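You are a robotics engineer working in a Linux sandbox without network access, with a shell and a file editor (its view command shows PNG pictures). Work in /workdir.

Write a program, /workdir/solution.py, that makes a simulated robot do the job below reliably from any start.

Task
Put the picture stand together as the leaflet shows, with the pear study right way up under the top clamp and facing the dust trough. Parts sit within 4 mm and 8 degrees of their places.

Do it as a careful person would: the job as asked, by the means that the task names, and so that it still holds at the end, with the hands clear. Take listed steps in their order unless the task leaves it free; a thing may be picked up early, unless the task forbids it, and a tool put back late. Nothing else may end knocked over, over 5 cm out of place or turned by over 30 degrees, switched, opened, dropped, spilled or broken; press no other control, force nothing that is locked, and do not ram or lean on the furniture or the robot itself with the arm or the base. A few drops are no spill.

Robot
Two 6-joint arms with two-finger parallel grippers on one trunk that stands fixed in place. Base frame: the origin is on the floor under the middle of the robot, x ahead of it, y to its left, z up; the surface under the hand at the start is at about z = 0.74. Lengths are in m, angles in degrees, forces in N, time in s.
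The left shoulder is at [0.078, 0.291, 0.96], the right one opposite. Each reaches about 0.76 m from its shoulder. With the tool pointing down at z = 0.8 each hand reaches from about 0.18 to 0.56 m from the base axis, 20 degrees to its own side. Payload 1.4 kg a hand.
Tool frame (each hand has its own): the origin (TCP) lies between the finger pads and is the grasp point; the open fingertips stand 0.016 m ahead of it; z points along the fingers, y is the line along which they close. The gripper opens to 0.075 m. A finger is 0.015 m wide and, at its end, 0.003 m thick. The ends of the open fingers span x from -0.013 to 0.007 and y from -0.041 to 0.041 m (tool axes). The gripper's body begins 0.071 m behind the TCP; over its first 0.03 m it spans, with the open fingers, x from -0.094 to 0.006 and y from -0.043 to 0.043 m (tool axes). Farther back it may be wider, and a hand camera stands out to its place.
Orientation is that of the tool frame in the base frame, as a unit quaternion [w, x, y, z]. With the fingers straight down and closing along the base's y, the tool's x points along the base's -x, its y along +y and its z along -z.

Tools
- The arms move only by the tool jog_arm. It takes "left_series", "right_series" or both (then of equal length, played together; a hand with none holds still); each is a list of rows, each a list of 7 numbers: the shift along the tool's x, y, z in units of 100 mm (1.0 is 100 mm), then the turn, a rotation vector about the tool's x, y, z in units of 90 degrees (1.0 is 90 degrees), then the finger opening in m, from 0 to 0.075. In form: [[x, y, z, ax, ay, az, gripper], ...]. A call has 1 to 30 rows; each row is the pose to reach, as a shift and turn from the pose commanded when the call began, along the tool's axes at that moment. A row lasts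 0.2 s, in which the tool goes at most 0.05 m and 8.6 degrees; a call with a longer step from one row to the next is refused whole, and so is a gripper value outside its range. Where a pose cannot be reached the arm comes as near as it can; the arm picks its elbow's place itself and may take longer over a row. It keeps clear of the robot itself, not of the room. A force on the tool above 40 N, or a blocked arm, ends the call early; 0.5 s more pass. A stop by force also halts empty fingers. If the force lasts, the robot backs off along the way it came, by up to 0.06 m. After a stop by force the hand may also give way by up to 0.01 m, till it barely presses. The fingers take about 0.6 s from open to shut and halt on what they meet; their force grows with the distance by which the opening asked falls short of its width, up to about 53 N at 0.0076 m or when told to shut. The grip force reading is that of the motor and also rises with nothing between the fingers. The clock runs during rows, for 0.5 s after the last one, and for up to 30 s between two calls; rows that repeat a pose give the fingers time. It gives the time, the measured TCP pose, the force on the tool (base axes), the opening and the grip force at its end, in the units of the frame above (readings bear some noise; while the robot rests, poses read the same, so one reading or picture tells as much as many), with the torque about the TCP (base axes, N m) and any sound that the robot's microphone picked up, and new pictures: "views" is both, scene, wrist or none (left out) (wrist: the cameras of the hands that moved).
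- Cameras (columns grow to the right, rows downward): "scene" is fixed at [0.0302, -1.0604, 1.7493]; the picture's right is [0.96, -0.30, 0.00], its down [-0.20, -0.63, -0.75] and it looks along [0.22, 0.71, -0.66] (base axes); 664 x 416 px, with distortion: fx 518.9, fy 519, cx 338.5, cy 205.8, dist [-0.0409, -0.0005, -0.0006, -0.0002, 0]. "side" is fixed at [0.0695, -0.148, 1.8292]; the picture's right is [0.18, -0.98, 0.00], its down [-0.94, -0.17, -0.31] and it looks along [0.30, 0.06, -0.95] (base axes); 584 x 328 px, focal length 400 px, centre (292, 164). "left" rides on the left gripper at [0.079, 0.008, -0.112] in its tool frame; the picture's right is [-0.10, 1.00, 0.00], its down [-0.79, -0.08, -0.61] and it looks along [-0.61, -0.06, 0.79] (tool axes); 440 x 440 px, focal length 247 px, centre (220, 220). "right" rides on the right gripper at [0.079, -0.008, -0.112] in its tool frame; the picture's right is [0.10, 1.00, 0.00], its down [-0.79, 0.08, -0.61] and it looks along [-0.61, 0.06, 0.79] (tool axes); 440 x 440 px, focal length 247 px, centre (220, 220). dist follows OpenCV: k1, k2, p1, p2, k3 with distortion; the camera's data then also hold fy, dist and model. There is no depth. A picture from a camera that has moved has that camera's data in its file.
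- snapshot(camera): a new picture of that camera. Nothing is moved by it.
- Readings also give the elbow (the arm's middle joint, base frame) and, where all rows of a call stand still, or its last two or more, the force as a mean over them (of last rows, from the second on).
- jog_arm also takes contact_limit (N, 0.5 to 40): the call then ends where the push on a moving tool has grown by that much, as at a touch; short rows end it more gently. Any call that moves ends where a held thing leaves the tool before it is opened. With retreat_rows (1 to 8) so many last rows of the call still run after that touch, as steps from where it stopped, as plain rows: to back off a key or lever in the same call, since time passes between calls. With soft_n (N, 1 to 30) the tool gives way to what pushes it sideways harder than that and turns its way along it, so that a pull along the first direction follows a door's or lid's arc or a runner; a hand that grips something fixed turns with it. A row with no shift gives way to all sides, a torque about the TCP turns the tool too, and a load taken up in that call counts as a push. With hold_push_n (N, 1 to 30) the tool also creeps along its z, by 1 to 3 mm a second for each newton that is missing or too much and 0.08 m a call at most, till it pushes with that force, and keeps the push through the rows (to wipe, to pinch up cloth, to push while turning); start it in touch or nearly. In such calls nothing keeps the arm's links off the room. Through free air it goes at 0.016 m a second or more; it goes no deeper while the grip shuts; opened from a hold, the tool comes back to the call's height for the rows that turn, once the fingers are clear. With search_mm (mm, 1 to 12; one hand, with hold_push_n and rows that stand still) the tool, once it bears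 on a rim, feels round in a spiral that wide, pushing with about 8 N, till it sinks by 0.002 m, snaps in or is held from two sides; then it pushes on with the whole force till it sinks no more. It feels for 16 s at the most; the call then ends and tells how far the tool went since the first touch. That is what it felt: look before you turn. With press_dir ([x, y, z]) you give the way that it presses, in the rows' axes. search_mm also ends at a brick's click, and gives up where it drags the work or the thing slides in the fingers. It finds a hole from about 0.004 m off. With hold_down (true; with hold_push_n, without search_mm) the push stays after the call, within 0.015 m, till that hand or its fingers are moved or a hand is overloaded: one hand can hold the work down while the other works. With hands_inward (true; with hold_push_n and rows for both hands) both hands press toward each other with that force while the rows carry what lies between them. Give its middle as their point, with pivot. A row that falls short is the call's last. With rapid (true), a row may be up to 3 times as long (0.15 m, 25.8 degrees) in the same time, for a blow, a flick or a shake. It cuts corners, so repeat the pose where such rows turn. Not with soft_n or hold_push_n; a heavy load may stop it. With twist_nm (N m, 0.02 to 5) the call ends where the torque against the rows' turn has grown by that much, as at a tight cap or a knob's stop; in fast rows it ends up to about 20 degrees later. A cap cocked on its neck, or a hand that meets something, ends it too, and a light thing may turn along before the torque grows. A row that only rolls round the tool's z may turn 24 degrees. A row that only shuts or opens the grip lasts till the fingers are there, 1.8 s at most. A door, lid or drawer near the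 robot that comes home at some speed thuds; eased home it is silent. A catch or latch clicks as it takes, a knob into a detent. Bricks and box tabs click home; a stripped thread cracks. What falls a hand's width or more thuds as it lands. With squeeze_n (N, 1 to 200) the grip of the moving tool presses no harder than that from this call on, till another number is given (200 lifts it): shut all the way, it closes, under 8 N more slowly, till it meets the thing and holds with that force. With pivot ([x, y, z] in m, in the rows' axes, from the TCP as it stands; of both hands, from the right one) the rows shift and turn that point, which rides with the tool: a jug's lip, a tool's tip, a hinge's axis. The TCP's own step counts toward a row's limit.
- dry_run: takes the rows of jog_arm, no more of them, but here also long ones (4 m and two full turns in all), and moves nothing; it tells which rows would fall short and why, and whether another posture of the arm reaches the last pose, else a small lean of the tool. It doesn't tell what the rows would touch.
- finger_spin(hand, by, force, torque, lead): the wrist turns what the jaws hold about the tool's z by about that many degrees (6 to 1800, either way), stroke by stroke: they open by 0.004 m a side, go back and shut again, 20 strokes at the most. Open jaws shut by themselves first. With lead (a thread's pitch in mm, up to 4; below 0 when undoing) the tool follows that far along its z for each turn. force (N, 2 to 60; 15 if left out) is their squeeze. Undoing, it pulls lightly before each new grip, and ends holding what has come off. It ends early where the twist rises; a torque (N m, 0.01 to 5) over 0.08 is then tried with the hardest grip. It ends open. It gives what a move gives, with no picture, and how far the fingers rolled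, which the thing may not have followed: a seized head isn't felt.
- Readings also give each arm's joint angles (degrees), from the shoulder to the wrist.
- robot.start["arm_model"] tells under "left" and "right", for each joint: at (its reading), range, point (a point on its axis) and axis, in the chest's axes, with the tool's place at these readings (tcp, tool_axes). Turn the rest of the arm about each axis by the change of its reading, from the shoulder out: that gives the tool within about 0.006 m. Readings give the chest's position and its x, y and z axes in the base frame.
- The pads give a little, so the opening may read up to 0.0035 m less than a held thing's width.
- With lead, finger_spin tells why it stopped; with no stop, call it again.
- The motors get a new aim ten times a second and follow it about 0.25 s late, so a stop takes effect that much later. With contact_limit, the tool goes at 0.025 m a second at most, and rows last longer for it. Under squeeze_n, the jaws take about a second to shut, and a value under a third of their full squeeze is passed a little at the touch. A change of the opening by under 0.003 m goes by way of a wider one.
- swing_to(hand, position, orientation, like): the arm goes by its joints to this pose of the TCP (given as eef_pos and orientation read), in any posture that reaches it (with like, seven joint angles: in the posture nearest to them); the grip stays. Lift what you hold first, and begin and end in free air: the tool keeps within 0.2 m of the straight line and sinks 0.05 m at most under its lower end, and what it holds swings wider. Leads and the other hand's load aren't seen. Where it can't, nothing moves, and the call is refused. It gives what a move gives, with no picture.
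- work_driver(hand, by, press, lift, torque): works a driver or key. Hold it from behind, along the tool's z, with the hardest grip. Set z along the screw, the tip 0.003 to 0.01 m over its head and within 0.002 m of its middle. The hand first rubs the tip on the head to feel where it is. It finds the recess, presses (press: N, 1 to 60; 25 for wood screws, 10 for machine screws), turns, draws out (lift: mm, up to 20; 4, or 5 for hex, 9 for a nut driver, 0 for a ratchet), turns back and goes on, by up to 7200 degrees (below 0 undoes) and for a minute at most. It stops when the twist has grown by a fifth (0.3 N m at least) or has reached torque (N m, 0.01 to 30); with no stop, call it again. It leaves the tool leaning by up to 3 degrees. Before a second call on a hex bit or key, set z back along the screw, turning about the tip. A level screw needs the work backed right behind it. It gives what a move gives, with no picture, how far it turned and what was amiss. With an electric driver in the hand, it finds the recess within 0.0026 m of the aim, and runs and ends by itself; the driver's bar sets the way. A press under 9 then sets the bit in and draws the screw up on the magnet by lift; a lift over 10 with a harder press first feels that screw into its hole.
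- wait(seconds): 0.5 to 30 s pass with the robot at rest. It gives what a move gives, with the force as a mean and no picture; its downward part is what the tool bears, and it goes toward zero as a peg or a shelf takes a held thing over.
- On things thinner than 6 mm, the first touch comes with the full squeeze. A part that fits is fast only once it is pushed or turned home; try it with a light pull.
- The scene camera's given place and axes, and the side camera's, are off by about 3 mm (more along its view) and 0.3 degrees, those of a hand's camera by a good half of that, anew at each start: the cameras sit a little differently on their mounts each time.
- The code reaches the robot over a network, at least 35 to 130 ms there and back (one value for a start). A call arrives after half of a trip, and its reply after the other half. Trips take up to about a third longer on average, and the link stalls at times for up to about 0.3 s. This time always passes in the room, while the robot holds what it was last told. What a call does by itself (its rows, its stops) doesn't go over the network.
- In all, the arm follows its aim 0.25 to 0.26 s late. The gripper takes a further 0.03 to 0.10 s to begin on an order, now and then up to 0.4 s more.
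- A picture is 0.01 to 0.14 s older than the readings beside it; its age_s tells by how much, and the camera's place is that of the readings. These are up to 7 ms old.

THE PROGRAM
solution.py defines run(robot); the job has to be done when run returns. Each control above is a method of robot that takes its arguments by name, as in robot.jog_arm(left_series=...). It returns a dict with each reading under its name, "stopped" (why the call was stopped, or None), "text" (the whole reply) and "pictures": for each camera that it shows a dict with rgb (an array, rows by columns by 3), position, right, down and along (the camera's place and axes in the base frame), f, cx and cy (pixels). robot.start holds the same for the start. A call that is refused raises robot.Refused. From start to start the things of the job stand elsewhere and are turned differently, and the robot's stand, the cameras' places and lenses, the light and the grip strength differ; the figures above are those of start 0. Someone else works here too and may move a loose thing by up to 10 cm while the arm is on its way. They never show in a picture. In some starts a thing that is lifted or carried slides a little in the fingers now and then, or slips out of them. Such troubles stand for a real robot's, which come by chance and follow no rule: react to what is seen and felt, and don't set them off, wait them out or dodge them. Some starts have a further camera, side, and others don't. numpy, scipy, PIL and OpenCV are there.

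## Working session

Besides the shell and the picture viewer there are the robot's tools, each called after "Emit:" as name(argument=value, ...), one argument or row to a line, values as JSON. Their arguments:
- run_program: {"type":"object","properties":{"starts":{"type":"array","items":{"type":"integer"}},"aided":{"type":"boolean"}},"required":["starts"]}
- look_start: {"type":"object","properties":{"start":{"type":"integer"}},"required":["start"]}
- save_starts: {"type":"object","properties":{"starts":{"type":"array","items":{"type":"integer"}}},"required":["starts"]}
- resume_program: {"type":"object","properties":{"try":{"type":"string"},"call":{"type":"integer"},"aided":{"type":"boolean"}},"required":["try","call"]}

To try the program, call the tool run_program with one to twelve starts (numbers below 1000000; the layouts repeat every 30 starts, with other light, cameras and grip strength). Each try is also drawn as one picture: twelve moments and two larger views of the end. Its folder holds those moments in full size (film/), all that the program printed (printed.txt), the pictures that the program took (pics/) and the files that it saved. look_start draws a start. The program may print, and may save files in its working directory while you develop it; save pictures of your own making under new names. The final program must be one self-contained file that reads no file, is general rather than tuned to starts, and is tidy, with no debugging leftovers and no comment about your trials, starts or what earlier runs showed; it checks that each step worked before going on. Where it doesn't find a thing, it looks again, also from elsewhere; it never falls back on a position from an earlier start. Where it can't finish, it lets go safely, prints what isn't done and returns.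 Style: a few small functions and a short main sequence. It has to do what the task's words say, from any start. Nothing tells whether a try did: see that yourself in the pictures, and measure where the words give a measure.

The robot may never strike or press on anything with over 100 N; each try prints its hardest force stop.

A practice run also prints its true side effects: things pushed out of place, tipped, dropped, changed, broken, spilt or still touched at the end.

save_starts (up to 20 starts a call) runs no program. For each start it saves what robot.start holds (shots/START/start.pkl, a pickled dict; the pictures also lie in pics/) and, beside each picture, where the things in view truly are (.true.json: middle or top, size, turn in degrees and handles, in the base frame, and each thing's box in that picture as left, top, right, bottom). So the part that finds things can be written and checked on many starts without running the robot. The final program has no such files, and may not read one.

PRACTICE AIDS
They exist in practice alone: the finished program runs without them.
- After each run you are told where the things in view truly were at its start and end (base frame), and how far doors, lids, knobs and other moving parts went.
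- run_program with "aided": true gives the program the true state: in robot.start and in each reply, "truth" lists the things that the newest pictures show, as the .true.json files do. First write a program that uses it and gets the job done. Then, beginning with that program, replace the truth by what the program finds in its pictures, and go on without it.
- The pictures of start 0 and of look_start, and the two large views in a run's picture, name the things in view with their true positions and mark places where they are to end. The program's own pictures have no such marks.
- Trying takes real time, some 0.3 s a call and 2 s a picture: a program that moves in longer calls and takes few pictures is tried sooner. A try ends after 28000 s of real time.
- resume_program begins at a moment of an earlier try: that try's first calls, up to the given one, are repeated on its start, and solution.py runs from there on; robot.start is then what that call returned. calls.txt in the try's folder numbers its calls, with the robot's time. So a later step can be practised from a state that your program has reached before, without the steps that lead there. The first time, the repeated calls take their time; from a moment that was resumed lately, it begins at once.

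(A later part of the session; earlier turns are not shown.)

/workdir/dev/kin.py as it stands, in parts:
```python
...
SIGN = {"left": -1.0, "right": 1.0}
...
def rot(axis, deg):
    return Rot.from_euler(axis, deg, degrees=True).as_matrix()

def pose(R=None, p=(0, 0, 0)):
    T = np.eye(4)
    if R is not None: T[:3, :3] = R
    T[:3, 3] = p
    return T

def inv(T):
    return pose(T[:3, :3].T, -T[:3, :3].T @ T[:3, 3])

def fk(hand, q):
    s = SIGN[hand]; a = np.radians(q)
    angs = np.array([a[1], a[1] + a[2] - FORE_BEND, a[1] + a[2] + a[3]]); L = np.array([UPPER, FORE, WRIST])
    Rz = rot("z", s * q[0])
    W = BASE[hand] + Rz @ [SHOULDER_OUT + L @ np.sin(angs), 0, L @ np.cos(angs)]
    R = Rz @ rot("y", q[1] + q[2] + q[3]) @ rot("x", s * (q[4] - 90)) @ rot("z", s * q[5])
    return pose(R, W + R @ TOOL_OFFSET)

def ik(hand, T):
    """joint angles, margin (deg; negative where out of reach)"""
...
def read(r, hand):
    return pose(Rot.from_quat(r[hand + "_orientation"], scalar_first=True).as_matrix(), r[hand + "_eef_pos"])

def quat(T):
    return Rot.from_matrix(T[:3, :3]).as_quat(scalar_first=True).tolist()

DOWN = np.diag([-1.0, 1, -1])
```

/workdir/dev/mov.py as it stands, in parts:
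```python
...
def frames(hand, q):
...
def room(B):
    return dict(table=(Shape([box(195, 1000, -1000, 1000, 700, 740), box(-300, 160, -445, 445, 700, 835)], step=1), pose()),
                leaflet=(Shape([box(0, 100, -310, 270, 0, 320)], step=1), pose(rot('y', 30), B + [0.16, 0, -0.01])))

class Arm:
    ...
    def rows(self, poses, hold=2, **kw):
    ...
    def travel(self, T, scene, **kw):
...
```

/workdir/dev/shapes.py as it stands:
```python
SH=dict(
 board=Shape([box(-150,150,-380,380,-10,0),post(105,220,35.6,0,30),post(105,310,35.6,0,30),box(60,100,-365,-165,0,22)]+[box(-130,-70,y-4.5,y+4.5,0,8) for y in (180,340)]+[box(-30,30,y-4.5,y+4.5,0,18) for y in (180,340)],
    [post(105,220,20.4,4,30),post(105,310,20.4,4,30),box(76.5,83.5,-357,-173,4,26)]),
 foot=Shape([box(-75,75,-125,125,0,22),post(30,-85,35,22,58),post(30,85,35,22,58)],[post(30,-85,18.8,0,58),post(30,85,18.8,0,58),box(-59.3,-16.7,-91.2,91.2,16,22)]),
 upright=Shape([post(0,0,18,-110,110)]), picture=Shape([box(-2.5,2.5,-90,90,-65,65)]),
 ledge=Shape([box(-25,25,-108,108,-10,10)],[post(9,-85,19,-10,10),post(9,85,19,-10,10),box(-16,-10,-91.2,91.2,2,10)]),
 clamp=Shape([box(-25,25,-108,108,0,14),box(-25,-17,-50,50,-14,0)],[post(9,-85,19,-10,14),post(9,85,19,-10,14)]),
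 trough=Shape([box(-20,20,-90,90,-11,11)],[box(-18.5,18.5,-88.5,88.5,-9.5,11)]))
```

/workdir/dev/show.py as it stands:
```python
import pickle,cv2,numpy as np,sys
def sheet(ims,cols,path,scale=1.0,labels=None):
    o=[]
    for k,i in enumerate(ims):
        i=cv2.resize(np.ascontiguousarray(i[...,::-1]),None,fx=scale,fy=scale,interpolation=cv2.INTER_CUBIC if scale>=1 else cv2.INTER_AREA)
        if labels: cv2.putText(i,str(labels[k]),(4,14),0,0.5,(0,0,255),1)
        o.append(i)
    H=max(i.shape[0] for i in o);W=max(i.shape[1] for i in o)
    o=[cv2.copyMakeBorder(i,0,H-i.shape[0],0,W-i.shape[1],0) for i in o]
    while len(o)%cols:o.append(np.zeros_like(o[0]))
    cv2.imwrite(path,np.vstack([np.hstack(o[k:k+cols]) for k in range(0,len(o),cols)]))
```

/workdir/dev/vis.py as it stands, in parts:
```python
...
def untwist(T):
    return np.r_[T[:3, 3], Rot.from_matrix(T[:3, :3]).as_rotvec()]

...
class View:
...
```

```bash
cd /workdir
cat > dev/t6.py <<'EOF'
exec(open('dev/kin.py').read());exec(open('dev/vis.py').read())
import re
np.set_printoptions(precision=2,suppress=True,linewidth=200)
L=pickle.load(open('runs/004_start29/log.pkl','rb'))[:42]
lines=[l for l in open('runs/004_start29/printed.txt') if l.startswith(('left ','right '))]
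E,TAU=[],[]
for l,(t,h,r) in zip(lines,L):
    e=np.array(re.findall(r'\[(.*?)\]',l)[2].split(),float);q=ik(h,read(r,h))[0];T=fk(h,q)
    J=np.array([untwist(inv(T)@fk(h,q+np.eye(6)[k]*.01))/np.radians(.01) for k in range(6)])
    w=np.r_[T[:3,:3].T@r[h+'_mean force'],T[:3,:3].T@r[h+'_wrist_torque']]
    E.append(e);TAU.append(J@w)
E,TAU=np.array(E),np.array(TAU)
for k in range(6):
    print(k,np.polyfit(np.radians(E[:,k]),TAU[:,k],1),np.corrcoef(E[:,k],TAU[:,k])[0,1].round(2));print('  ',np.sort(E[:21,k]),'\n  ',np.sort(E[21:,k]))
EOF
./py dev/t6.py
```

```text
0 [26.65 -0.01] 0.44
   [-0.4 -0.3 -0.3 -0.3 -0.2 -0.2 -0.2 -0.2 -0.2 -0.1 -0.1 -0.   0.3  0.3  0.3  0.4  0.4  0.4  0.4  0.5  0.7] 
   [-0.6 -0.5 -0.5 -0.4 -0.4 -0.4 -0.4 -0.4 -0.3 -0.3 -0.3 -0.3  0.   0.1  0.2  0.3  0.3  0.4  0.4  0.4  0.5]
1 [-12.08   0.09] -0.67
   [-1.7 -1.6 -1.3 -1.1 -1.  -1.  -0.9 -0.8 -0.5  0.7  0.7  0.9  0.9  1.2  1.2  1.3  1.4  1.4  1.5  1.8  1.8] 
   [-2.  -1.6 -1.5 -1.3 -1.2 -1.1 -1.1 -1.1 -1.  -1.  -0.9 -0.9 -0.8  0.9  1.   1.1  1.2  1.3  1.5  1.5  1.9]
2 [69.47  0.04] 0.86
   [-1.1 -0.9 -0.9 -0.9 -0.8 -0.8 -0.7 -0.5 -0.5 -0.4 -0.4 -0.1 -0.   0.3  0.5  0.5  0.6  0.6  1.5  1.6  1.7] 
   [-1.  -1.  -1.  -0.8 -0.7 -0.6 -0.5 -0.5 -0.5 -0.2 -0.2  0.4  0.5  0.6  0.6  0.7  0.8  1.   1.2  1.3  1.8]
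3 [-33.59   0.18] -0.43
   [-1.1 -0.9 -0.8 -0.5 -0.5 -0.5 -0.4 -0.4 -0.3 -0.2  0.3  0.5  0.5  0.6  0.7  0.7  0.8  0.8  0.9  1.1  1.1] 
   [-1.2 -1.  -0.8 -0.7 -0.4 -0.4 -0.3 -0.3 -0.1 -0.1 -0.   0.4  0.5  0.5  0.6  0.7  0.7  0.7  0.9  0.9  1. ]
4 [3.92 0.  ] 0.41
   [-0.9 -0.9 -0.8 -0.7 -0.7 -0.6 -0.4 -0.4  0.4  0.5  0.6  0.6  0.6  0.7  0.7  0.7  0.7  0.7  0.9  0.9  1.1] 
   [-1.  -1.  -0.9 -0.9 -0.9 -0.8 -0.7 -0.7 -0.7 -0.6 -0.5 -0.5 -0.4  0.4  0.6  0.6  0.7  0.8  0.8  0.9  1. ]
5 [3.12 0.02] 0.24
   [-1.  -0.9 -0.9 -0.8 -0.7 -0.6 -0.6 -0.5 -0.5 -0.1  0.5  0.5  0.5  0.6  0.6  0.6  0.7  0.7  0.7  0.8  0.8] 
   [-0.7 -0.6 -0.6 -0.6 -0.6 -0.6 -0.5 -0.5 -0.4  0.4  0.4  0.4  0.4  0.4  0.5  0.5  0.6  0.6  0.6  0.6  0.7]
```

```bash
cd /workdir; cat dev/kin.py dev/vis.py dev/mov.py > solution.py; cat >> solution.py <<'EOF'
LOG=[]
DEAD=np.array([.4,1.3,.8,.7,.75,.6])
def qr(a): return ik(a.hand,read(a.r,a.hand))[0]
def send(a,qs,hold=0): return a.rows(frames(a.hand,np.array(qs))[3],hold=hold)
def perr(a,q): return (read(a.r,a.hand)-fk(a.hand,q))[:3,3]*1000
def run(robot):
    np.set_printoptions(precision=2,suppress=True,linewidth=200)
    sc=room(np.array([.413,-.15,.75]))
    A={h:Arm(robot,h) for h in SIGN};rng=np.random.default_rng(1)
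    A['left'].travel(fk('left',[-60,0,95,80,90,0]),sc)
    a=A['right'];T=pose(rot('x',20)@rot('z',-90)@DOWN,[.45,-.17,.97]);a.travel(T,sc);q0=ik('right',T)[0]
    bias=np.zeros(6)
    for per in (1,2):
      for k in range(3):
        n=28//per
        send(a,[q0+bias+DEAD*s*(-1)**i for i,s in enumerate(np.linspace(2.2 if per==1 else 1.4,.4,n)) for _ in range(per)]+[q0+bias]*2)
        print('dither',per,qr(a)-q0,perr(a,q0));bias+=q0-qr(a)
    for j in (1,2,3,4):
        o=[]
        for s in (.4,.8,1.2,1.6,2,1,0,-.4,-.8,-1.2,-1.6,-2,0):
            send(a,[q0+np.eye(6)[j]*s*DEAD]);o.append((qr(a)-q0)[j])
        print('ramp',j,np.array(o))
    lead=np.array([-.7*DEAD,.7*DEAD])
    for d in [(0,0,0),(1,0,0),(1,-1,0),(-2,1,1),(-2,1,-2),(-2,1,-5)]:
        q=ik('right',pose(None,np.array(d)/1000)@T)[0];print('target',d);c=ik('right',a.cmd)[0]
        for it in range(5):
            b=qr(a);e=q-b;s=(e>0).astype(int);act=np.abs(e)>[.03,.03,.04,.06,.06,.1]
            c=np.where(act,q+lead[s,range(6)],(c+q+lead.mean(0))/2);send(a,[c]);n=qr(a)
            lead[s,range(6)]+=np.where(act,q-n+np.sign(e)*.08*DEAD*(np.abs(n-b)<.03),0)
            print('  ',n-q,perr(a,q))
    print(lead)
    a.travel(pose(rot('z',-90)@DOWN,[.33,-.3,.95]),sc)
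    l=A['left'];l.travel(pose(DOWN,[.30,.12,.83]),sc)
    for tag,Tl,Tr in [('side',pose(DOWN,[.30,.12,.83]),pose(rot('x',55)@rot('z',90)@DOWN,[.33,-.10,.95])),('side2',pose(DOWN,[.30,.12,.83]),pose(rot('x',75)@rot('z',90)@DOWN,[.33,-.10,1.05])),('back',pose(rot('z',60)@DOWN,[.33,.1,.83]),pose(rot('x',75)@rot('z',90)@DOWN,[.33,-.12,1.05]))]:
        print(ik('right',Tr),ik('left',Tl));l.travel(Tl,sc);a.travel(Tr,sc,views='wrist');LOG.append((tag,'right',a.r))
    pickle.dump(LOG,open('log.pkl','wb'))
EOF
```

```text
(no output)
```

Emit:
run_program(
  starts=[29],
  aided=true,
)

```text
start 29: the program crashed; ended at 17 s after 4 calls; force stops 0; side effects: none; picture: runs/005_start29/film.png
truly, at the start (base frame, m): square upright middle [0.518, 0.16, 0.864], turned -90.0 degrees; square upright middle [0.518, 0.07, 0.864], turned -90.0 degrees; grooved ledge middle [0.313, 0.11, 0.768], turned -90.0 degrees; small pear study middle [0.493, -0.415, 0.819], turned -90.0 degrees; top clamp middle [0.413, 0.11, 0.768], turned -90.0 degrees; dust trough middle [0.354, -0.498, 0.761], turned -13.0 degrees; picture stand work board middle [0.413, -0.15, 0.76], turned -90.0 degrees; stand foot middle [0.433, -0.15, 0.779], turned -90.0 degrees
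truly, at the end (base frame, m): square upright middle [0.518, 0.16, 0.864], turned -90.0 degrees; square upright middle [0.518, 0.07, 0.864], turned -90.0 degrees; grooved ledge middle [0.313, 0.11, 0.768], turned -90.0 degrees; small pear study middle [0.493, -0.415, 0.819], turned -90.0 degrees; top clamp middle [0.413, 0.11, 0.768], turned -90.0 degrees; dust trough middle [0.354, -0.498, 0.761], turned -13.0 degrees; stand foot middle [0.433, -0.15, 0.779], turned -90.0 degrees; picture stand work board middle [0.413, -0.15, 0.76], turned -90.0 degrees; leaflet middle [0.731, -0.145, 0.873], turned -81.0 degrees
Traceback (most recent call last):
  File "solution.py", line 276, in run
    send(a,[q0+bias+DEAD*s*(-1)**i for i,s in enumerate(np.linspace(2.2 if per==1 else 1.4,.4,n)) for _ in range(per)]+[q0+bias]*2)
    ~~~~^^^^^^^^^^^^^^^^^^^^^^^^^^^^^^^^^^^^^^^^^^^^^^^^^^^^^^^^^^^^^^^^^^^^^^^^^^^^^^^^^^^^^^^^^^^^^^^^^^^^^^^^^^^^^^^^^^^^^^^^^^^
  File "solution.py", line 264, in send
    def send(a,qs,hold=0): return a.rows(frames(a.hand,np.array(qs))[3],hold=hold)
                                  ~~~~~~^^^^^^^^^^^^^^^^^^^^^^^^^^^^^^^^^^^^^^^^^^
  File "solution.py", line 246, in rows
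    self.r = self.robot.jog_arm(**{self.hand + "_series": rows}, **kw); self.cmd = part[-1]
             ~~~~~~~~~~~~~~~~~~^^^^^^^^^^^^^^^^^^^^^^^^^^^^^^^^^^^^^^^
Refused: row 2 steps farther than a row can; nothing moved
```

```bash
cd /workdir; sed -i 's/q0+bias+DEAD\*s\*(-1)\*\*i/q0+bias+DEAD*[1,1,-1,-1,1,1]*s*(-1)**i/' solution.py
```

```text
(no output)
```

Emit:
run_program(
  starts=[29],
  aided=true,
)

```text
start 29: the program ran to its end; ended at 159 s after 101 calls; force stops 0; side effects: none; picture: runs/006_start29/film.png
truly, at the start (base frame, m): square upright middle [0.518, 0.16, 0.864], turned -90.0 degrees; square upright middle [0.518, 0.07, 0.864], turned -90.0 degrees; grooved ledge middle [0.313, 0.11, 0.768], turned -90.0 degrees; small pear study middle [0.493, -0.415, 0.819], turned -90.0 degrees; top clamp middle [0.413, 0.11, 0.768], turned -90.0 degrees; dust trough middle [0.354, -0.498, 0.761], turned -13.0 degrees; picture stand work board middle [0.413, -0.15, 0.76], turned -90.0 degrees; stand foot middle [0.433, -0.15, 0.779], turned -90.0 degrees
truly, at the end (base frame, m): square upright middle [0.518, 0.16, 0.864], turned -90.0 degrees; square upright middle [0.518, 0.07, 0.864], turned -90.0 degrees; grooved ledge middle [0.313, 0.11, 0.768], turned -90.0 degrees; small pear study middle [0.493, -0.415, 0.819], turned -90.0 degrees; top clamp middle [0.413, 0.11, 0.768], turned -90.0 degrees; dust trough middle [0.354, -0.498, 0.761], turned -13.0 degrees; stand foot middle [0.433, -0.15, 0.779], turned -90.0 degrees; picture stand work board middle [0.413, -0.15, 0.76], turned -90.0 degrees; leaflet middle [0.731, -0.145, 0.873], turned -81.0 degrees
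0.78  0.78  0.79  0.7   0.7   0.04 -0.13 -0.37 -0.3 ]
target (0, 0, 0)
   [ 0.03  0.28 -0.09 -0.2  -0.2  -0.13] [ 0.9  0.8 -1.1]
   [-0.25  0.28 -0.21  0.06 -0.13 -0.1 ] [ 1.1 -1.3 -0.7]
   [ 0.12  0.16 -0.1   0.32  0.18  0.13] [-0.9  0.3 -1. ]
   [-0.09  0.23 -0.27  0.31  0.2   0.03] [ 0.2 -1.1 -0.7]
   [ 0.07  0.2  -0.24  0.3   0.19 -0.06] [-0.3 -0.  -0.6]
target (1, 0, 0)
   [ 0.12 -0.01  0.07 -0.33  0.07  0.08] [ 0.8  0.7 -0.3]
   [ 0.05  0.05 -0.63  0.23 -0.18 -0.05] [1.4 0.9 2.8]
   [-0.03 -0.06  0.1   0.19 -0.13  0.01] [-1.1  0.   0.1]
   [-0.03  0.08  0.22 -0.44 -0.02 -0.09] [ 0.8 -0.1 -1.4]
   [ 0.07 -0.19  0.27 -0.43 -0.    0.05] [0.4 0.5 0.1]
target (1, -1, 0)
   [-0.07 -0.1   0.    0.26 -0.06  0.07] [-0.8 -0.4  0.7]
   [-0.05  0.22 -0.59  0.57 -0.05 -0.16] [ 0.2 -0.2  1.2]
   [ 0.    0.17  0.19 -0.01 -0.06 -0.14] [-0.8  0.1 -1.9]
   [ 0.   -0.01 -0.08 -0.06 -0.02 -0.05] [0.5 0.1 0.5]
   [-0.01 -0.16  0.48  0.19 -0.08 -0.1 ] [-2.7 -0.1 -1. ]
target (-2, 1, 1)
   [-0.18 -0.3  -0.   -0.13  0.   -0.19] [ 0.7 -1.2  2. ]
   [-0.08 -0.34  0.42 -0.26 -0.01  0.2 ] [-0.4 -0.6  0.4]
   [-0.02 -0.26  0.35  0.04 -0.04  0.2 ] [-1.4 -0.2  0.2]
   [-0.06  0.14  0.    0.18  0.02 -0.36] [-0.8 -0.5 -1. ]
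   [-0.02  0.09 -0.29 -0.11 -0.   -0.05] [1.6 0.  0.8]
target (-2, 1, -2)
   [-0.07 -0.09  0.13 -0.2  -0.02  0.04] [ 0.4 -0.4  0.1]
   [ 0.02 -0.05  0.02  0.09  0.04  0.09] [-0.4  0.   0.1]
   [-0.05 -0.07  0.09 -0.19 -0.02  0.06] [ 0.5 -0.3  0.1]
   [ 0.02  0.24 -0.13  0.12  0.03  0.07] [ 0.1  0.1 -1.1]
   [ 0.05 -0.16  0.46 -0.07  0.03  0.09] [-1.6  0.1 -1.1]
target (-2, 1, -5)
   [-0.22 -0.01 -0.2   0.24 -0.03  0.02] [ 0.4 -1.4  1. ]
   [-0.01 -0.1  -0.15  0.17  0.04 -0.  ] [ 0.  -0.2  1.2]
   [ 0.02 -0.21  0.44 -0.59  0.    0.17] [ 0.5  0.2 -0.5]
   [ 0.02  0.15  0.21 -0.04 -0.06  0.05] [-0.7  0.2 -1.8]
   [-0.    0.02 -0.16  0.23  0.03 -0.02] [-0.2 -0.1  0.5]
[[ 0.21 -1.37 -0.7  -0.32 -0.93 -0.45]
 [ 0.42  1.06  0.09  0.29  0.83  0.72]]
(array([ 18.25,  -1.48, 122.52,  34.87,  38.93, -60.11]), np.float64(36.92533969455847)) (array([ 32.37,  22.72, 112.91,  44.37,  90.  ,  32.37]), np.float64(43.6295990343011))
(array([ 10.65,  -8.35, 117.74,  36.03,  18.32, -54.01]), np.float64(16.323063302983385)) (array([ 32.37,  22.72, 112.91,  44.37,  90.  ,  32.37]), np.float64(43.6295990343011))
(array([  6.5 ,  -6.23, 114.25,  49.08,  16.32, -66.25]), np.float64(14.317416868664)) (array([ 29.01,  22.28, 113.56,  44.16,  90.  ,  89.01]), np.float64(28.99450077760443))
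```

```bash
cd /workdir; head -20 runs/006*/printed.txt; ./py -c "
import sys;sys.path.insert(0,'dev')
from show import *
L=pickle.load(open('runs/006_start29/log.pkl','rb'))
sheet([(255*(r['pictures'][c]['rgb']/255)**.6).astype('uint8') for t,c,r in L],3,'pics/m1.png',1.4)"
```

```text
dither 1 [0.04 0.16 0.29 0.04 0.58 0.27] [-1.  -1.3 -3.4]
dither 1 [-0.01 -0.16 -0.05 -0.11 -0.18 -0.12] [0.5 0.4 1.6]
dither 1 [ 0.01  0.17  0.02  0.05 -0.14 -0.03] [-0.3  0.4 -1. ]
dither 2 [-0.09  0.15 -0.35  0.21 -0.03 -0.01] [ 0.8 -0.5  0.6]
dither 2 [ 0.   -0.38  0.93 -0.74 -0.19  0.04] [-1.   0.4 -1.3]
dither 2 [ 0.05 -0.17 -0.53  0.56 -0.02 -0.17] [-0.3  0.4  3.5]
ramp 1 [-0.15 -0.07  0.3   1.08  1.45  1.74  1.61  1.08  0.26  0.16 -0.67 -1.   -1.11]
ramp 2 [-0.17  0.04  0.22  0.46  1.15  1.17  0.3   0.1  -0.22 -0.51 -0.59 -1.22 -0.33]
ramp 3 [ 0.35  0.33  0.36  0.61  0.71  0.72  0.56  0.17  0.04 -0.36 -0.36 -0.5  -0.21]
ramp 4 [-0.03  0.04  0.12  0.36  0.78  0.78  0.79  0.7   0.7   0.04 -0.13 -0.37 -0.3 ]
target (0, 0, 0)
   [ 0.03  0.28 -0.09 -0.2  -0.2  -0.13] [ 0.9  0.8 -1.1]
   [-0.25  0.28 -0.21  0.06 -0.13 -0.1 ] [ 1.1 -1.3 -0.7]
   [ 0.12  0.16 -0.1   0.32  0.18  0.13] [-0.9  0.3 -1. ]
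   [-0.09  0.23 -0.27  0.31  0.2   0.03] [ 0.2 -1.1 -0.7]
   [ 0.07  0.2  -0.24  0.3   0.19 -0.06] [-0.3 -0.  -0.6]
target (1, 0, 0)
   [ 0.12 -0.01  0.07 -0.33  0.07  0.08] [ 0.8  0.7 -0.3]
   [ 0.05  0.05 -0.63  0.23 -0.18 -0.05] [1.4 0.9 2.8]
   [-0.03 -0.06  0.1   0.19 -0.13  0.01] [-1.1  0.   0.1]
```

```bash
cd /workdir; cat dev/kin.py dev/vis.py dev/mov.py > solution.py; cat >> solution.py <<'EOF'
LOG=[]
DEAD=np.array([.4,1.3,.8,.7,.75,.6])
def qr(a): return ik(a.hand,read(a.r,a.hand))[0]
def send(a,qs,tag,hold=0):
    a.rows(frames(a.hand,np.array(qs))[3],hold=hold);a.r.pop('truth',0);LOG.append((tag,qs[-1],a.r))
def run(robot):
    np.set_printoptions(precision=2,suppress=True,linewidth=200)
    sc=room(np.array([.413,-.15,.75]))
    a=Arm(robot,'right');T=pose(rot('z',-90)@DOWN,[.38,-.27,.96]);a.travel(T,sc);q0=ik('right',T)[0]
    for j in (1,2,3):
        for s in np.r_[np.arange(.2,2.1,.2),np.arange(1,-1.1,-.25)]: send(a,[q0+np.eye(6)[j]*s*DEAD],'r%d'%j)
    for d in [(0,0,0),(2,0,0),(2,-2,0),(-2,1,1),(-2,1,-3),(-2,1,-6)]:
        U=pose(None,np.array(d)/1000)@T
        r=robot.swing_to(hand='right',position=U[:3,3].tolist(),orientation=quat(U));LOG.append(('swing',ik('right',U)[0],r))
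        r=robot.wait(seconds=1);LOG.append(('wait',ik('right',U)[0],r))
    pickle.dump((q0,LOG),open('log.pkl','wb'))
EOF
```

```text
(no output)
```

View /workdir/pics/m1.png

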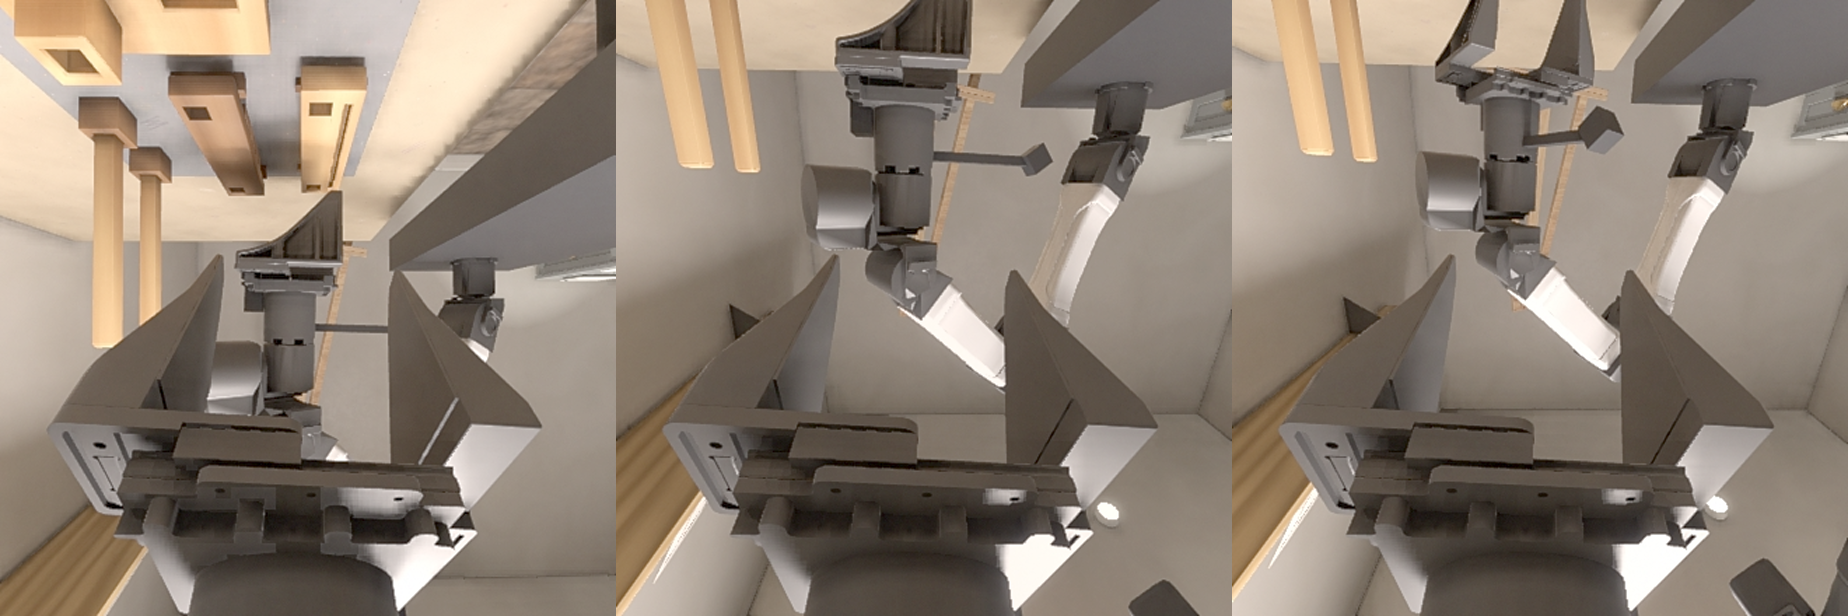

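Emit:
run_program(
  starts=[29,8,9],
  aided=true,
)

```text
start 29: the program ran to its end; ended at 65 s after 71 calls; force stops 0; side effects: none; picture: runs/007_start29/film.png
truly, at the start (base frame, m): square upright middle [0.518, 0.16, 0.864], turned -90.0 degrees; square upright middle [0.518, 0.07, 0.864], turned -90.0 degrees; grooved ledge middle [0.313, 0.11, 0.768], turned -90.0 degrees; small pear study middle [0.493, -0.415, 0.819], turned -90.0 degrees; top clamp middle [0.413, 0.11, 0.768], turned -90.0 degrees; dust trough middle [0.354, -0.498, 0.761], turned -13.0 degrees; picture stand work board middle [0.413, -0.15, 0.76], turned -90.0 degrees; stand foot middle [0.433, -0.15, 0.779], turned -90.0 degrees
truly, at the end (base frame, m): square upright middle [0.518, 0.16, 0.864], turned -90.0 degrees; square upright middle [0.518, 0.07, 0.864], turned -90.0 degrees; grooved ledge middle [0.313, 0.11, 0.768], turned -90.0 degrees; small pear study middle [0.493, -0.415, 0.819], turned -90.0 degrees; top clamp middle [0.413, 0.11, 0.768], turned -90.0 degrees; dust trough middle [0.354, -0.498, 0.761], turned -13.0 degrees; stand foot middle [0.433, -0.15, 0.779], turned -90.0 degrees; picture stand work board middle [0.413, -0.15, 0.76], turned -90.0 degrees; leaflet middle [0.731, -0.145, 0.873], turned -81.0 degrees

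start 8: the program ran to its end; ended at 66 s after 71 calls; force stops 0; side effects: none; picture: runs/007_start8/film.png
truly, at the start (base frame, m): square upright middle [0.518, 0.21, 0.864], turned -90.0 degrees; square upright middle [0.518, 0.12, 0.864], turned -90.0 degrees; grooved ledge middle [0.239, 0.153, 0.756], turned -87.0 degrees; small pear study middle [0.493, -0.365, 0.819], turned -90.0 degrees; top clamp middle [0.413, 0.16, 0.768], turned -90.0 degrees; dust trough middle [0.31, -0.415, 0.761], turned -113.0 degrees; picture stand work board middle [0.413, -0.1, 0.76], turned -90.0 degrees; stand foot middle [0.433, -0.1, 0.779], turned -90.0 degrees
truly, at the end (base frame, m): square upright middle [0.518, 0.21, 0.864], turned -90.0 degrees; square upright middle [0.518, 0.12, 0.864], turned -90.0 degrees; grooved ledge middle [0.239, 0.153, 0.756], turned -87.0 degrees; small pear study middle [0.493, -0.365, 0.819], turned -90.0 degrees; top clamp middle [0.413, 0.16, 0.768], turned -90.0 degrees; dust trough middle [0.31, -0.415, 0.761], turned -113.0 degrees; stand foot middle [0.433, -0.1, 0.779], turned -90.0 degrees; picture stand work board middle [0.413, -0.1, 0.76], turned -90.0 degrees; leaflet middle [0.735, -0.112, 0.873], turned -97.0 degrees

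start 9: the program ran to its end; ended at 65 s after 71 calls; force stops 0; side effects: none; picture: runs/007_start9/film.png
truly, at the start (base frame, m): square upright middle [0.518, 0.21, 0.864], turned -90.0 degrees; square upright middle [0.518, 0.12, 0.864], turned -90.0 degrees; grooved ledge middle [0.262, 0.063, 0.761], turned -83.0 degrees; small pear study middle [0.493, -0.365, 0.819], turned -90.0 degrees; top clamp middle [0.413, 0.16, 0.768], turned -90.0 degrees; dust trough middle [0.296, -0.348, 0.761], turned -35.0 degrees; picture stand work board middle [0.413, -0.1, 0.76], turned -90.0 degrees; stand foot middle [0.433, -0.1, 0.779], turned -90.0 degrees
truly, at the end (base frame, m): square upright middle [0.518, 0.21, 0.864], turned -90.0 degrees; square upright middle [0.518, 0.12, 0.864], turned -90.0 degrees; grooved ledge middle [0.262, 0.063, 0.761], turned -83.0 degrees; small pear study middle [0.493, -0.365, 0.819], turned -90.0 degrees; top clamp middle [0.413, 0.16, 0.768], turned -90.0 degrees; dust trough middle [0.296, -0.348, 0.761], turned -35.0 degrees; stand foot middle [0.433, -0.1, 0.779], turned -90.0 degrees; picture stand work board middle [0.413, -0.1, 0.76], turned -90.0 degrees; leaflet middle [0.696, -0.114, 0.873], turned -93.0 degrees
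```

```bash
cd /workdir; ls runs; cat > dev/t7.py <<'EOF'
exec(open('dev/kin.py').read());exec(open('dev/vis.py').read())
import glob
np.set_printoptions(precision=2,suppress=True,linewidth=200,floatmode='fixed',sign=' ')
q0,L=pickle.load(open(glob.glob('runs/*start8/log.pkl')[0],'rb'));h='right'
for t,c,r in L:
    q=ik(h,read(r,h))[0];T=fk(h,q)
    J=np.array([untwist(inv(T)@fk(h,q+np.eye(6)[k]*.01))/np.radians(.01) for k in range(6)])
    w=np.r_[T[:3,:3].T@r[h+'_ft_force'],T[:3,:3].T@r[h+'_wrist_torque']]
    if t[0]=='r' and t!='r3':print(t,'%5.2f'%(c-q0)[int(t[1])],(q-q0)[:5],(J@w)[1:4])
    elif t[0]!='r':print(t,r['clock'],q-c,(T-fk(h,c))[:3,3]*1000)
EOF
./py dev/t7.py
```

```text
003_start0
004_start29
005_start29
006_start29
007_start29
007_start8
007_start9
r1  0.26 [-0.30 -0.65 -0.70  0.22 -0.06] [-0.22 -0.28 -0.07]
r1  0.52 [-0.42 -0.31 -0.64  0.22 -0.12] [-0.65 -0.43  0.09]
r1  0.78 [-0.48 -0.21 -0.35  0.09 -0.19] [-0.24 -0.28 -0.04]
r1  1.04 [-0.37  0.22 -0.31  0.02 -0.09] [-0.44  0.08  0.42]
r1  1.30 [-0.44  0.22 -0.29 -0.00 -0.09] [-0.46 -0.39  0.01]
r1  1.56 [-0.32  0.72 -0.30 -0.01 -0.06] [-0.08  0.01  0.11]
r1  1.82 [-0.31  0.72 -0.30 -0.01 -0.06] [-0.39 -0.17  0.15]
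r1  2.08 [-0.36  1.28 -0.38  0.16 -0.03] [-0.14  0.04  0.13]
r1  2.34 [-0.33  1.15 -0.20 -0.05 -0.04] [-0.39 -0.25  0.07]
r1  2.60 [-0.34  1.78 -0.21  0.06 -0.08] [-0.05  0.32  0.33]
r1  1.30 [-0.26  1.73 -0.30  0.11 -0.00] [-0.27 -0.73 -0.43]
r1  0.97 [-0.27  1.64 -0.22  0.12 -0.00] [ 0.10  0.06 -0.02]
r1  0.65 [-0.32  1.65 -0.29  0.10 -0.09] [-0.19 -0.82 -0.58]
r1  0.32 [-0.31  1.59 -0.23  0.11 -0.09] [ 0.08 -0.70 -0.73]
r1  0.00 [-0.32  1.18 -0.27  0.07 -0.11] [ 0.17 -0.64 -0.72]
r1 -0.32 [-0.30  1.13 -0.28  0.12 -0.11] [ 0.04 -0.56 -0.56]
r1 -0.65 [-0.28  0.58 -0.22  0.05 -0.06] [-0.07 -0.59 -0.50]
r1 -0.97 [-0.27  0.01 -0.39  0.14 -0.09] [-0.30 -1.02 -0.69]
r1 -1.30 [-0.25 -0.03 -0.34  0.13 -0.09] [-0.19 -0.72 -0.51]
r2  0.16 [-0.24  0.02 -0.30  0.05 -0.09] [-0.58 -1.06 -0.52]
r2  0.32 [-0.31 -0.04 -0.21  0.01 -0.09] [-0.29 -0.69 -0.43]
r2  0.48 [-0.19  0.07 -0.35  0.19  0.08] [ 0.14 -0.14 -0.22]
r2  0.64 [-0.17  0.10 -0.36  0.18  0.08] [-0.08 -0.52 -0.44]
r2  0.80 [-0.24  0.08  0.01  0.16 -0.07] [-0.10 -0.55 -0.44]
r2  0.96 [-0.20 -0.05  0.17  0.04  0.01] [-0.19 -0.39 -0.22]
r2  1.12 [-0.27  0.04  0.14  0.15 -0.15] [-0.25 -0.16  0.01]
r2  1.28 [-0.26 -0.02  0.36  0.07 -0.06] [-0.45 -0.85 -0.43]
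r2  1.44 [-0.25 -0.04  0.87  0.07 -0.04] [-0.33 -0.54 -0.24]
r2  1.60 [-0.20  0.08  1.02  0.11 -0.02] [-0.39 -0.93 -0.52]
r2  0.80 [-0.28 -0.00  1.25  0.05 -0.10] [ 0.22  0.21  0.03]
r2  0.60 [-0.27  0.05  1.18  0.15 -0.01] [ 0.10  0.60  0.45]
r2  0.40 [-0.33  0.06  1.13  0.11 -0.10] [ 0.19  0.05 -0.09]
r2  0.20 [-0.24  0.06  1.05  0.11 -0.02] [ 0.44  1.18  0.75]
r2  0.00 [-0.22 -0.03  1.10 -0.02 -0.03] [ 0.33  0.83  0.53]
r2 -0.20 [-0.27  0.10  0.37  0.19 -0.13] [ 0.66  1.24  0.60]
r2 -0.40 [-0.29  0.12  0.34  0.19 -0.13] [ 0.52  0.73  0.28]
r2 -0.60 [-0.23  0.01  0.42  0.06 -0.14] [ 0.14  0.48  0.35]
r2 -0.80 [-0.22  0.11 -0.09  0.23 -0.07] [ 0.65  1.06  0.47]
swing 53.1 [-0.20  0.10 -0.19 -0.14 -0.09 -0.36] [ 1.30 -0.90  0.40]
wait 54.7 [-0.20  0.07 -0.14 -0.17 -0.09 -0.36] [ 1.20 -0.90  0.30]
swing 55.4 [-0.20 -0.36  0.40 -0.28 -0.09 -0.36] [-0.80 -0.80  0.20]
wait 57.0 [-0.20 -0.36  0.40 -0.28 -0.09 -0.36] [-0.80 -0.80  0.20]
swing 57.8 [-0.08 -0.47  0.53 -0.37 -0.18  0.08] [-0.70  0.10  0.30]
wait 59.4 [-0.08 -0.47  0.53 -0.37 -0.18  0.08] [-0.70  0.10  0.30]
swing 60.1 [-0.29  0.51 -0.47 -0.27 -0.09 -0.45] [ 3.10 -1.50 -0.50]
wait 61.7 [-0.29  0.49 -0.43 -0.30 -0.09 -0.45] [ 3.00 -1.50 -0.60]
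swing 62.5 [-0.28  0.31 -0.49  0.27 -0.08 -0.36] [ 1.00 -1.40  0.60]
wait 64.1 [-0.27  0.31 -0.47  0.24 -0.08 -0.35] [ 1.00 -1.30  0.50]
swing 64.8 [-0.23  0.27 -0.75  0.39 -0.08 -0.39] [ 1.60 -1.10  1.90]
wait 66.4 [-0.23  0.32 -0.78  0.38 -0.08 -0.39] [ 1.80 -1.10  1.80]
```

```bash
cd /workdir; cat dev/kin.py dev/vis.py dev/mov.py > solution.py; cat >> solution.py <<'EOF'
DEAD=np.array([.4,1.3,.8,.7,.75,.6])
def qr(a): return ik(a.hand,read(a.r,a.hand))[0]
def send(a,qs,hold=0): return a.rows(frames(a.hand,np.array(qs))[3],hold=hold)
def perr(a,q): return (read(a.r,a.hand)-fk(a.hand,q))[:3,3]*1000
def run(robot):
    np.set_printoptions(precision=2,suppress=True,linewidth=200,floatmode='fixed',sign=' ')
    sc=room(np.array([.413,-.15,.75]))
    a=Arm(robot,'right');T=pose(rot('x',20)@rot('z',-90)@DOWN,[.42,-.17,.93]);a.travel(T,sc);q0=ik('right',T)[0]
    dq=ik('right',pose(None,[0,0,-.01])@T)[0]-q0;s=np.sign(dq+1e-3);print(dq)
    for back,n in ((1.0,2),(1.5,5)):
      lead=s*DEAD
      for d in [(0,0,0)]*4+[(1,0,0),(1,-1,0),(1,-1,-5),(1,-1,0)]:
        q=ik('right',pose(None,np.array(d)/1000)@T)[0];c=q+lead;b=c-s*(2.4*DEAD+back)
        send(a,np.vstack([np.linspace(ik('right',a.cmd)[0],b,4)[1:],np.linspace(b,c,n+1)]),hold=1)
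        print(back,d,qr(a)-q,perr(a,q),'lead',c-qr(a));lead+=.7*(q-qr(a))
EOF
```

```text
(no output)
```

Emit:
run_program(
  starts=[8],
  aided=true,
)

```text
start 8: the program ran to its end; ended at 46 s after 18 calls; force stops 0; side effects: none; picture: runs/008_start8/film.png
truly, at the start (base frame, m): square upright middle [0.518, 0.21, 0.864], turned -90.0 degrees; square upright middle [0.518, 0.12, 0.864], turned -90.0 degrees; grooved ledge middle [0.239, 0.153, 0.756], turned -87.0 degrees; small pear study middle [0.493, -0.365, 0.819], turned -90.0 degrees; top clamp middle [0.413, 0.16, 0.768], turned -90.0 degrees; dust trough middle [0.31, -0.415, 0.761], turned -113.0 degrees; picture stand work board middle [0.413, -0.1, 0.76], turned -90.0 degrees; stand foot middle [0.433, -0.1, 0.779], turned -90.0 degrees
truly, at the end (base frame, m): square upright middle [0.518, 0.21, 0.864], turned -90.0 degrees; square upright middle [0.518, 0.12, 0.864], turned -90.0 degrees; grooved ledge middle [0.239, 0.153, 0.756], turned -87.0 degrees; small pear study middle [0.493, -0.365, 0.819], turned -90.0 degrees; top clamp middle [0.413, 0.16, 0.768], turned -90.0 degrees; dust trough middle [0.31, -0.415, 0.761], turned -113.0 degrees; stand foot middle [0.433, -0.1, 0.779], turned -90.0 degrees; picture stand work board middle [0.413, -0.1, 0.76], turned -90.0 degrees; leaflet middle [0.735, -0.112, 0.873], turned -97.0 degrees
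[ 0.00  0.57  1.56 -2.13  0.00  0.00]
1.0 (0, 0, 0) [ 0.12  0.32  0.02  0.12  0.09  0.13] [-0.90  0.50 -2.20] lead [ 0.28  0.98  0.78 -0.82  0.66  0.47]
1.0 (0, 0, 0) [-0.21  0.08  0.44 -0.26 -0.05 -0.34] [-1.00 -1.30 -2.30] lead [ 0.52  1.00  0.34 -0.52  0.74  0.85]
1.0 (0, 0, 0) [-0.18 -0.04  0.34 -0.29 -0.21 -0.02] [-0.20 -0.70 -0.90] lead [ 0.64  1.06  0.13 -0.31  0.93  0.77]
1.0 (0, 0, 0) [ 0.21 -0.09 -0.24  0.29 -0.03 -0.03] [-0.40  1.40  1.60] lead [ 0.38  1.14  0.48 -0.69  0.90  0.79]
1.0 (1, 0, 0) [ 0.01 -0.09  0.40 -0.19  0.20 -0.09] [-1.20 -0.50 -1.50] lead [ 0.43  1.20  0.01 -0.42  0.69  0.87]
1.0 (1, -1, 0) [ 0.13  0.17 -0.14 -0.21  0.15  0.08] [ 1.20  0.60 -0.60] lead [ 0.30  1.01  0.27 -0.26  0.60  0.76]
1.0 (1, -1, -5) [ 0.11 -0.22  0.26 -0.08 -0.04  0.12] [-1.00  0.70  0.30] lead [ 0.23  1.28 -0.03 -0.24  0.69  0.67]
1.0 (1, -1, 0) [-0.15  0.63 -0.51  0.11  0.03  0.22] [ 2.20 -0.90 -1.70] lead [ 0.42  0.58  0.55 -0.38  0.64  0.49]
1.5 (0, 0, 0) [-0.22  0.31  0.43 -0.50 -0.05 -0.18] [ 0.00 -1.30 -3.60] lead [ 0.62  0.99  0.37 -0.20  0.80  0.78]
1.5 (0, 0, 0) [ 0.31  0.20 -0.36  0.24  0.12  0.21] [ 0.20  1.70  0.10] lead [ 0.25  0.88  0.86 -0.59  0.66  0.52]
1.5 (0, 0, 0) [-0.03  0.42 -0.20  0.29 -0.09 -0.12] [-0.40  0.00 -1.60] lead [ 0.37  0.52  0.95 -0.81  0.79  0.70]
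1.5 (0, 0, 0) [ 0.08 -0.62  0.41 -0.30  0.18  0.08] [-0.60  0.00  1.70] lead [ 0.28  1.26  0.48 -0.42  0.59  0.58]
1.5 (1, 0, 0) [-0.07 -0.08  0.24 -0.14 -0.05 -0.08] [-0.50 -0.40 -0.50] lead [ 0.38  1.16  0.36 -0.37  0.69  0.68]
1.5 (1, -1, 0) [-0.19  0.09 -0.44  0.39 -0.19 -0.12] [ 0.90 -0.70  1.70] lead [ 0.55  1.05  0.88 -0.80  0.86  0.78]
1.5 (1, -1, -5) [ 0.13  0.16 -0.08 -0.27  0.15  0.08] [ 1.10  0.60 -0.80] lead [ 0.36  0.91  0.83 -0.42  0.66  0.66]
1.5 (1, -1, 0) [-0.12  0.08  0.06  0.22 -0.06 -0.10] [-1.00 -0.70 -0.70] lead [ 0.52  0.88  0.74 -0.72  0.76  0.78]
```

```bash
cd /workdir; cat > dev/t8.py <<'EOF'
exec(open('dev/t1.py').read().split("if __name__")[0])
np.set_printoptions(precision=3)
L=pickle.load(open('runs/006_start29/log.pkl','rb'))
def back(k,pts):
    r=L[k][2];v=View(r['pictures']['right'],read(r,'right'),.075);C=inv(read(r,'left'))@v.cam
    for n,u,w,y in pts:
        d=C[:3,:3]@np.r_[(np.array([u-616*k,w])/1.4-220)/v.f,1];print(k,n,(C[:3,3]+d*(y-C[1,3])/d[1])[[0,2]])
back(0,[('tip',338,191,-.04),('f1',310,215,-.045),('f2',285,240,-.055),('f3',265,252,-.06),('f4',236,258,-.06),('f5',341,262,-.06),('motorL',264,330,0),('motorR',315,328,0),('stalk',385,329,0.004)])
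back(1,[('motorL',874,157,0),('motorR',933,157,0),('stalkend',1022,162,.008),('cubelow',1040,143,.008),('cubeout',1053,159,.008),('cubetop',1036,176,.008),('m5far',803,205,-.04),('m5low',840,167,-.03),('m5top',840,250,-.03),('f4',836,42,-.06),('f5',970,55,-.06)])
EOF
./py dev/t8.py
```

```text
0 tip [-0.002 -0.011]
0 f1 [-0.027 -0.035]
0 f2 [-0.049 -0.061]
0 f3 [-0.066 -0.073]
0 f4 [-0.09 -0.08]
0 f5 [ 0.002 -0.078]
0 motorL [-0.068 -0.148]
0 motorR [-0.014 -0.143]
0 stalk [ 0.062 -0.141]
1 motorL [-0.075 -0.15 ]
1 motorR [-0.02  -0.145]
1 stalkend [ 0.067 -0.143]
1 cubelow [ 0.081 -0.125]
1 cubeout [ 0.097 -0.138]
1 cubetop [ 0.083 -0.155]
1 m5far [-0.131 -0.193]
1 m5low [-0.101 -0.16 ]
1 m5top [-0.102 -0.233]
1 f4 [-0.096 -0.079]
1 f5 [-0.003 -0.079]
```

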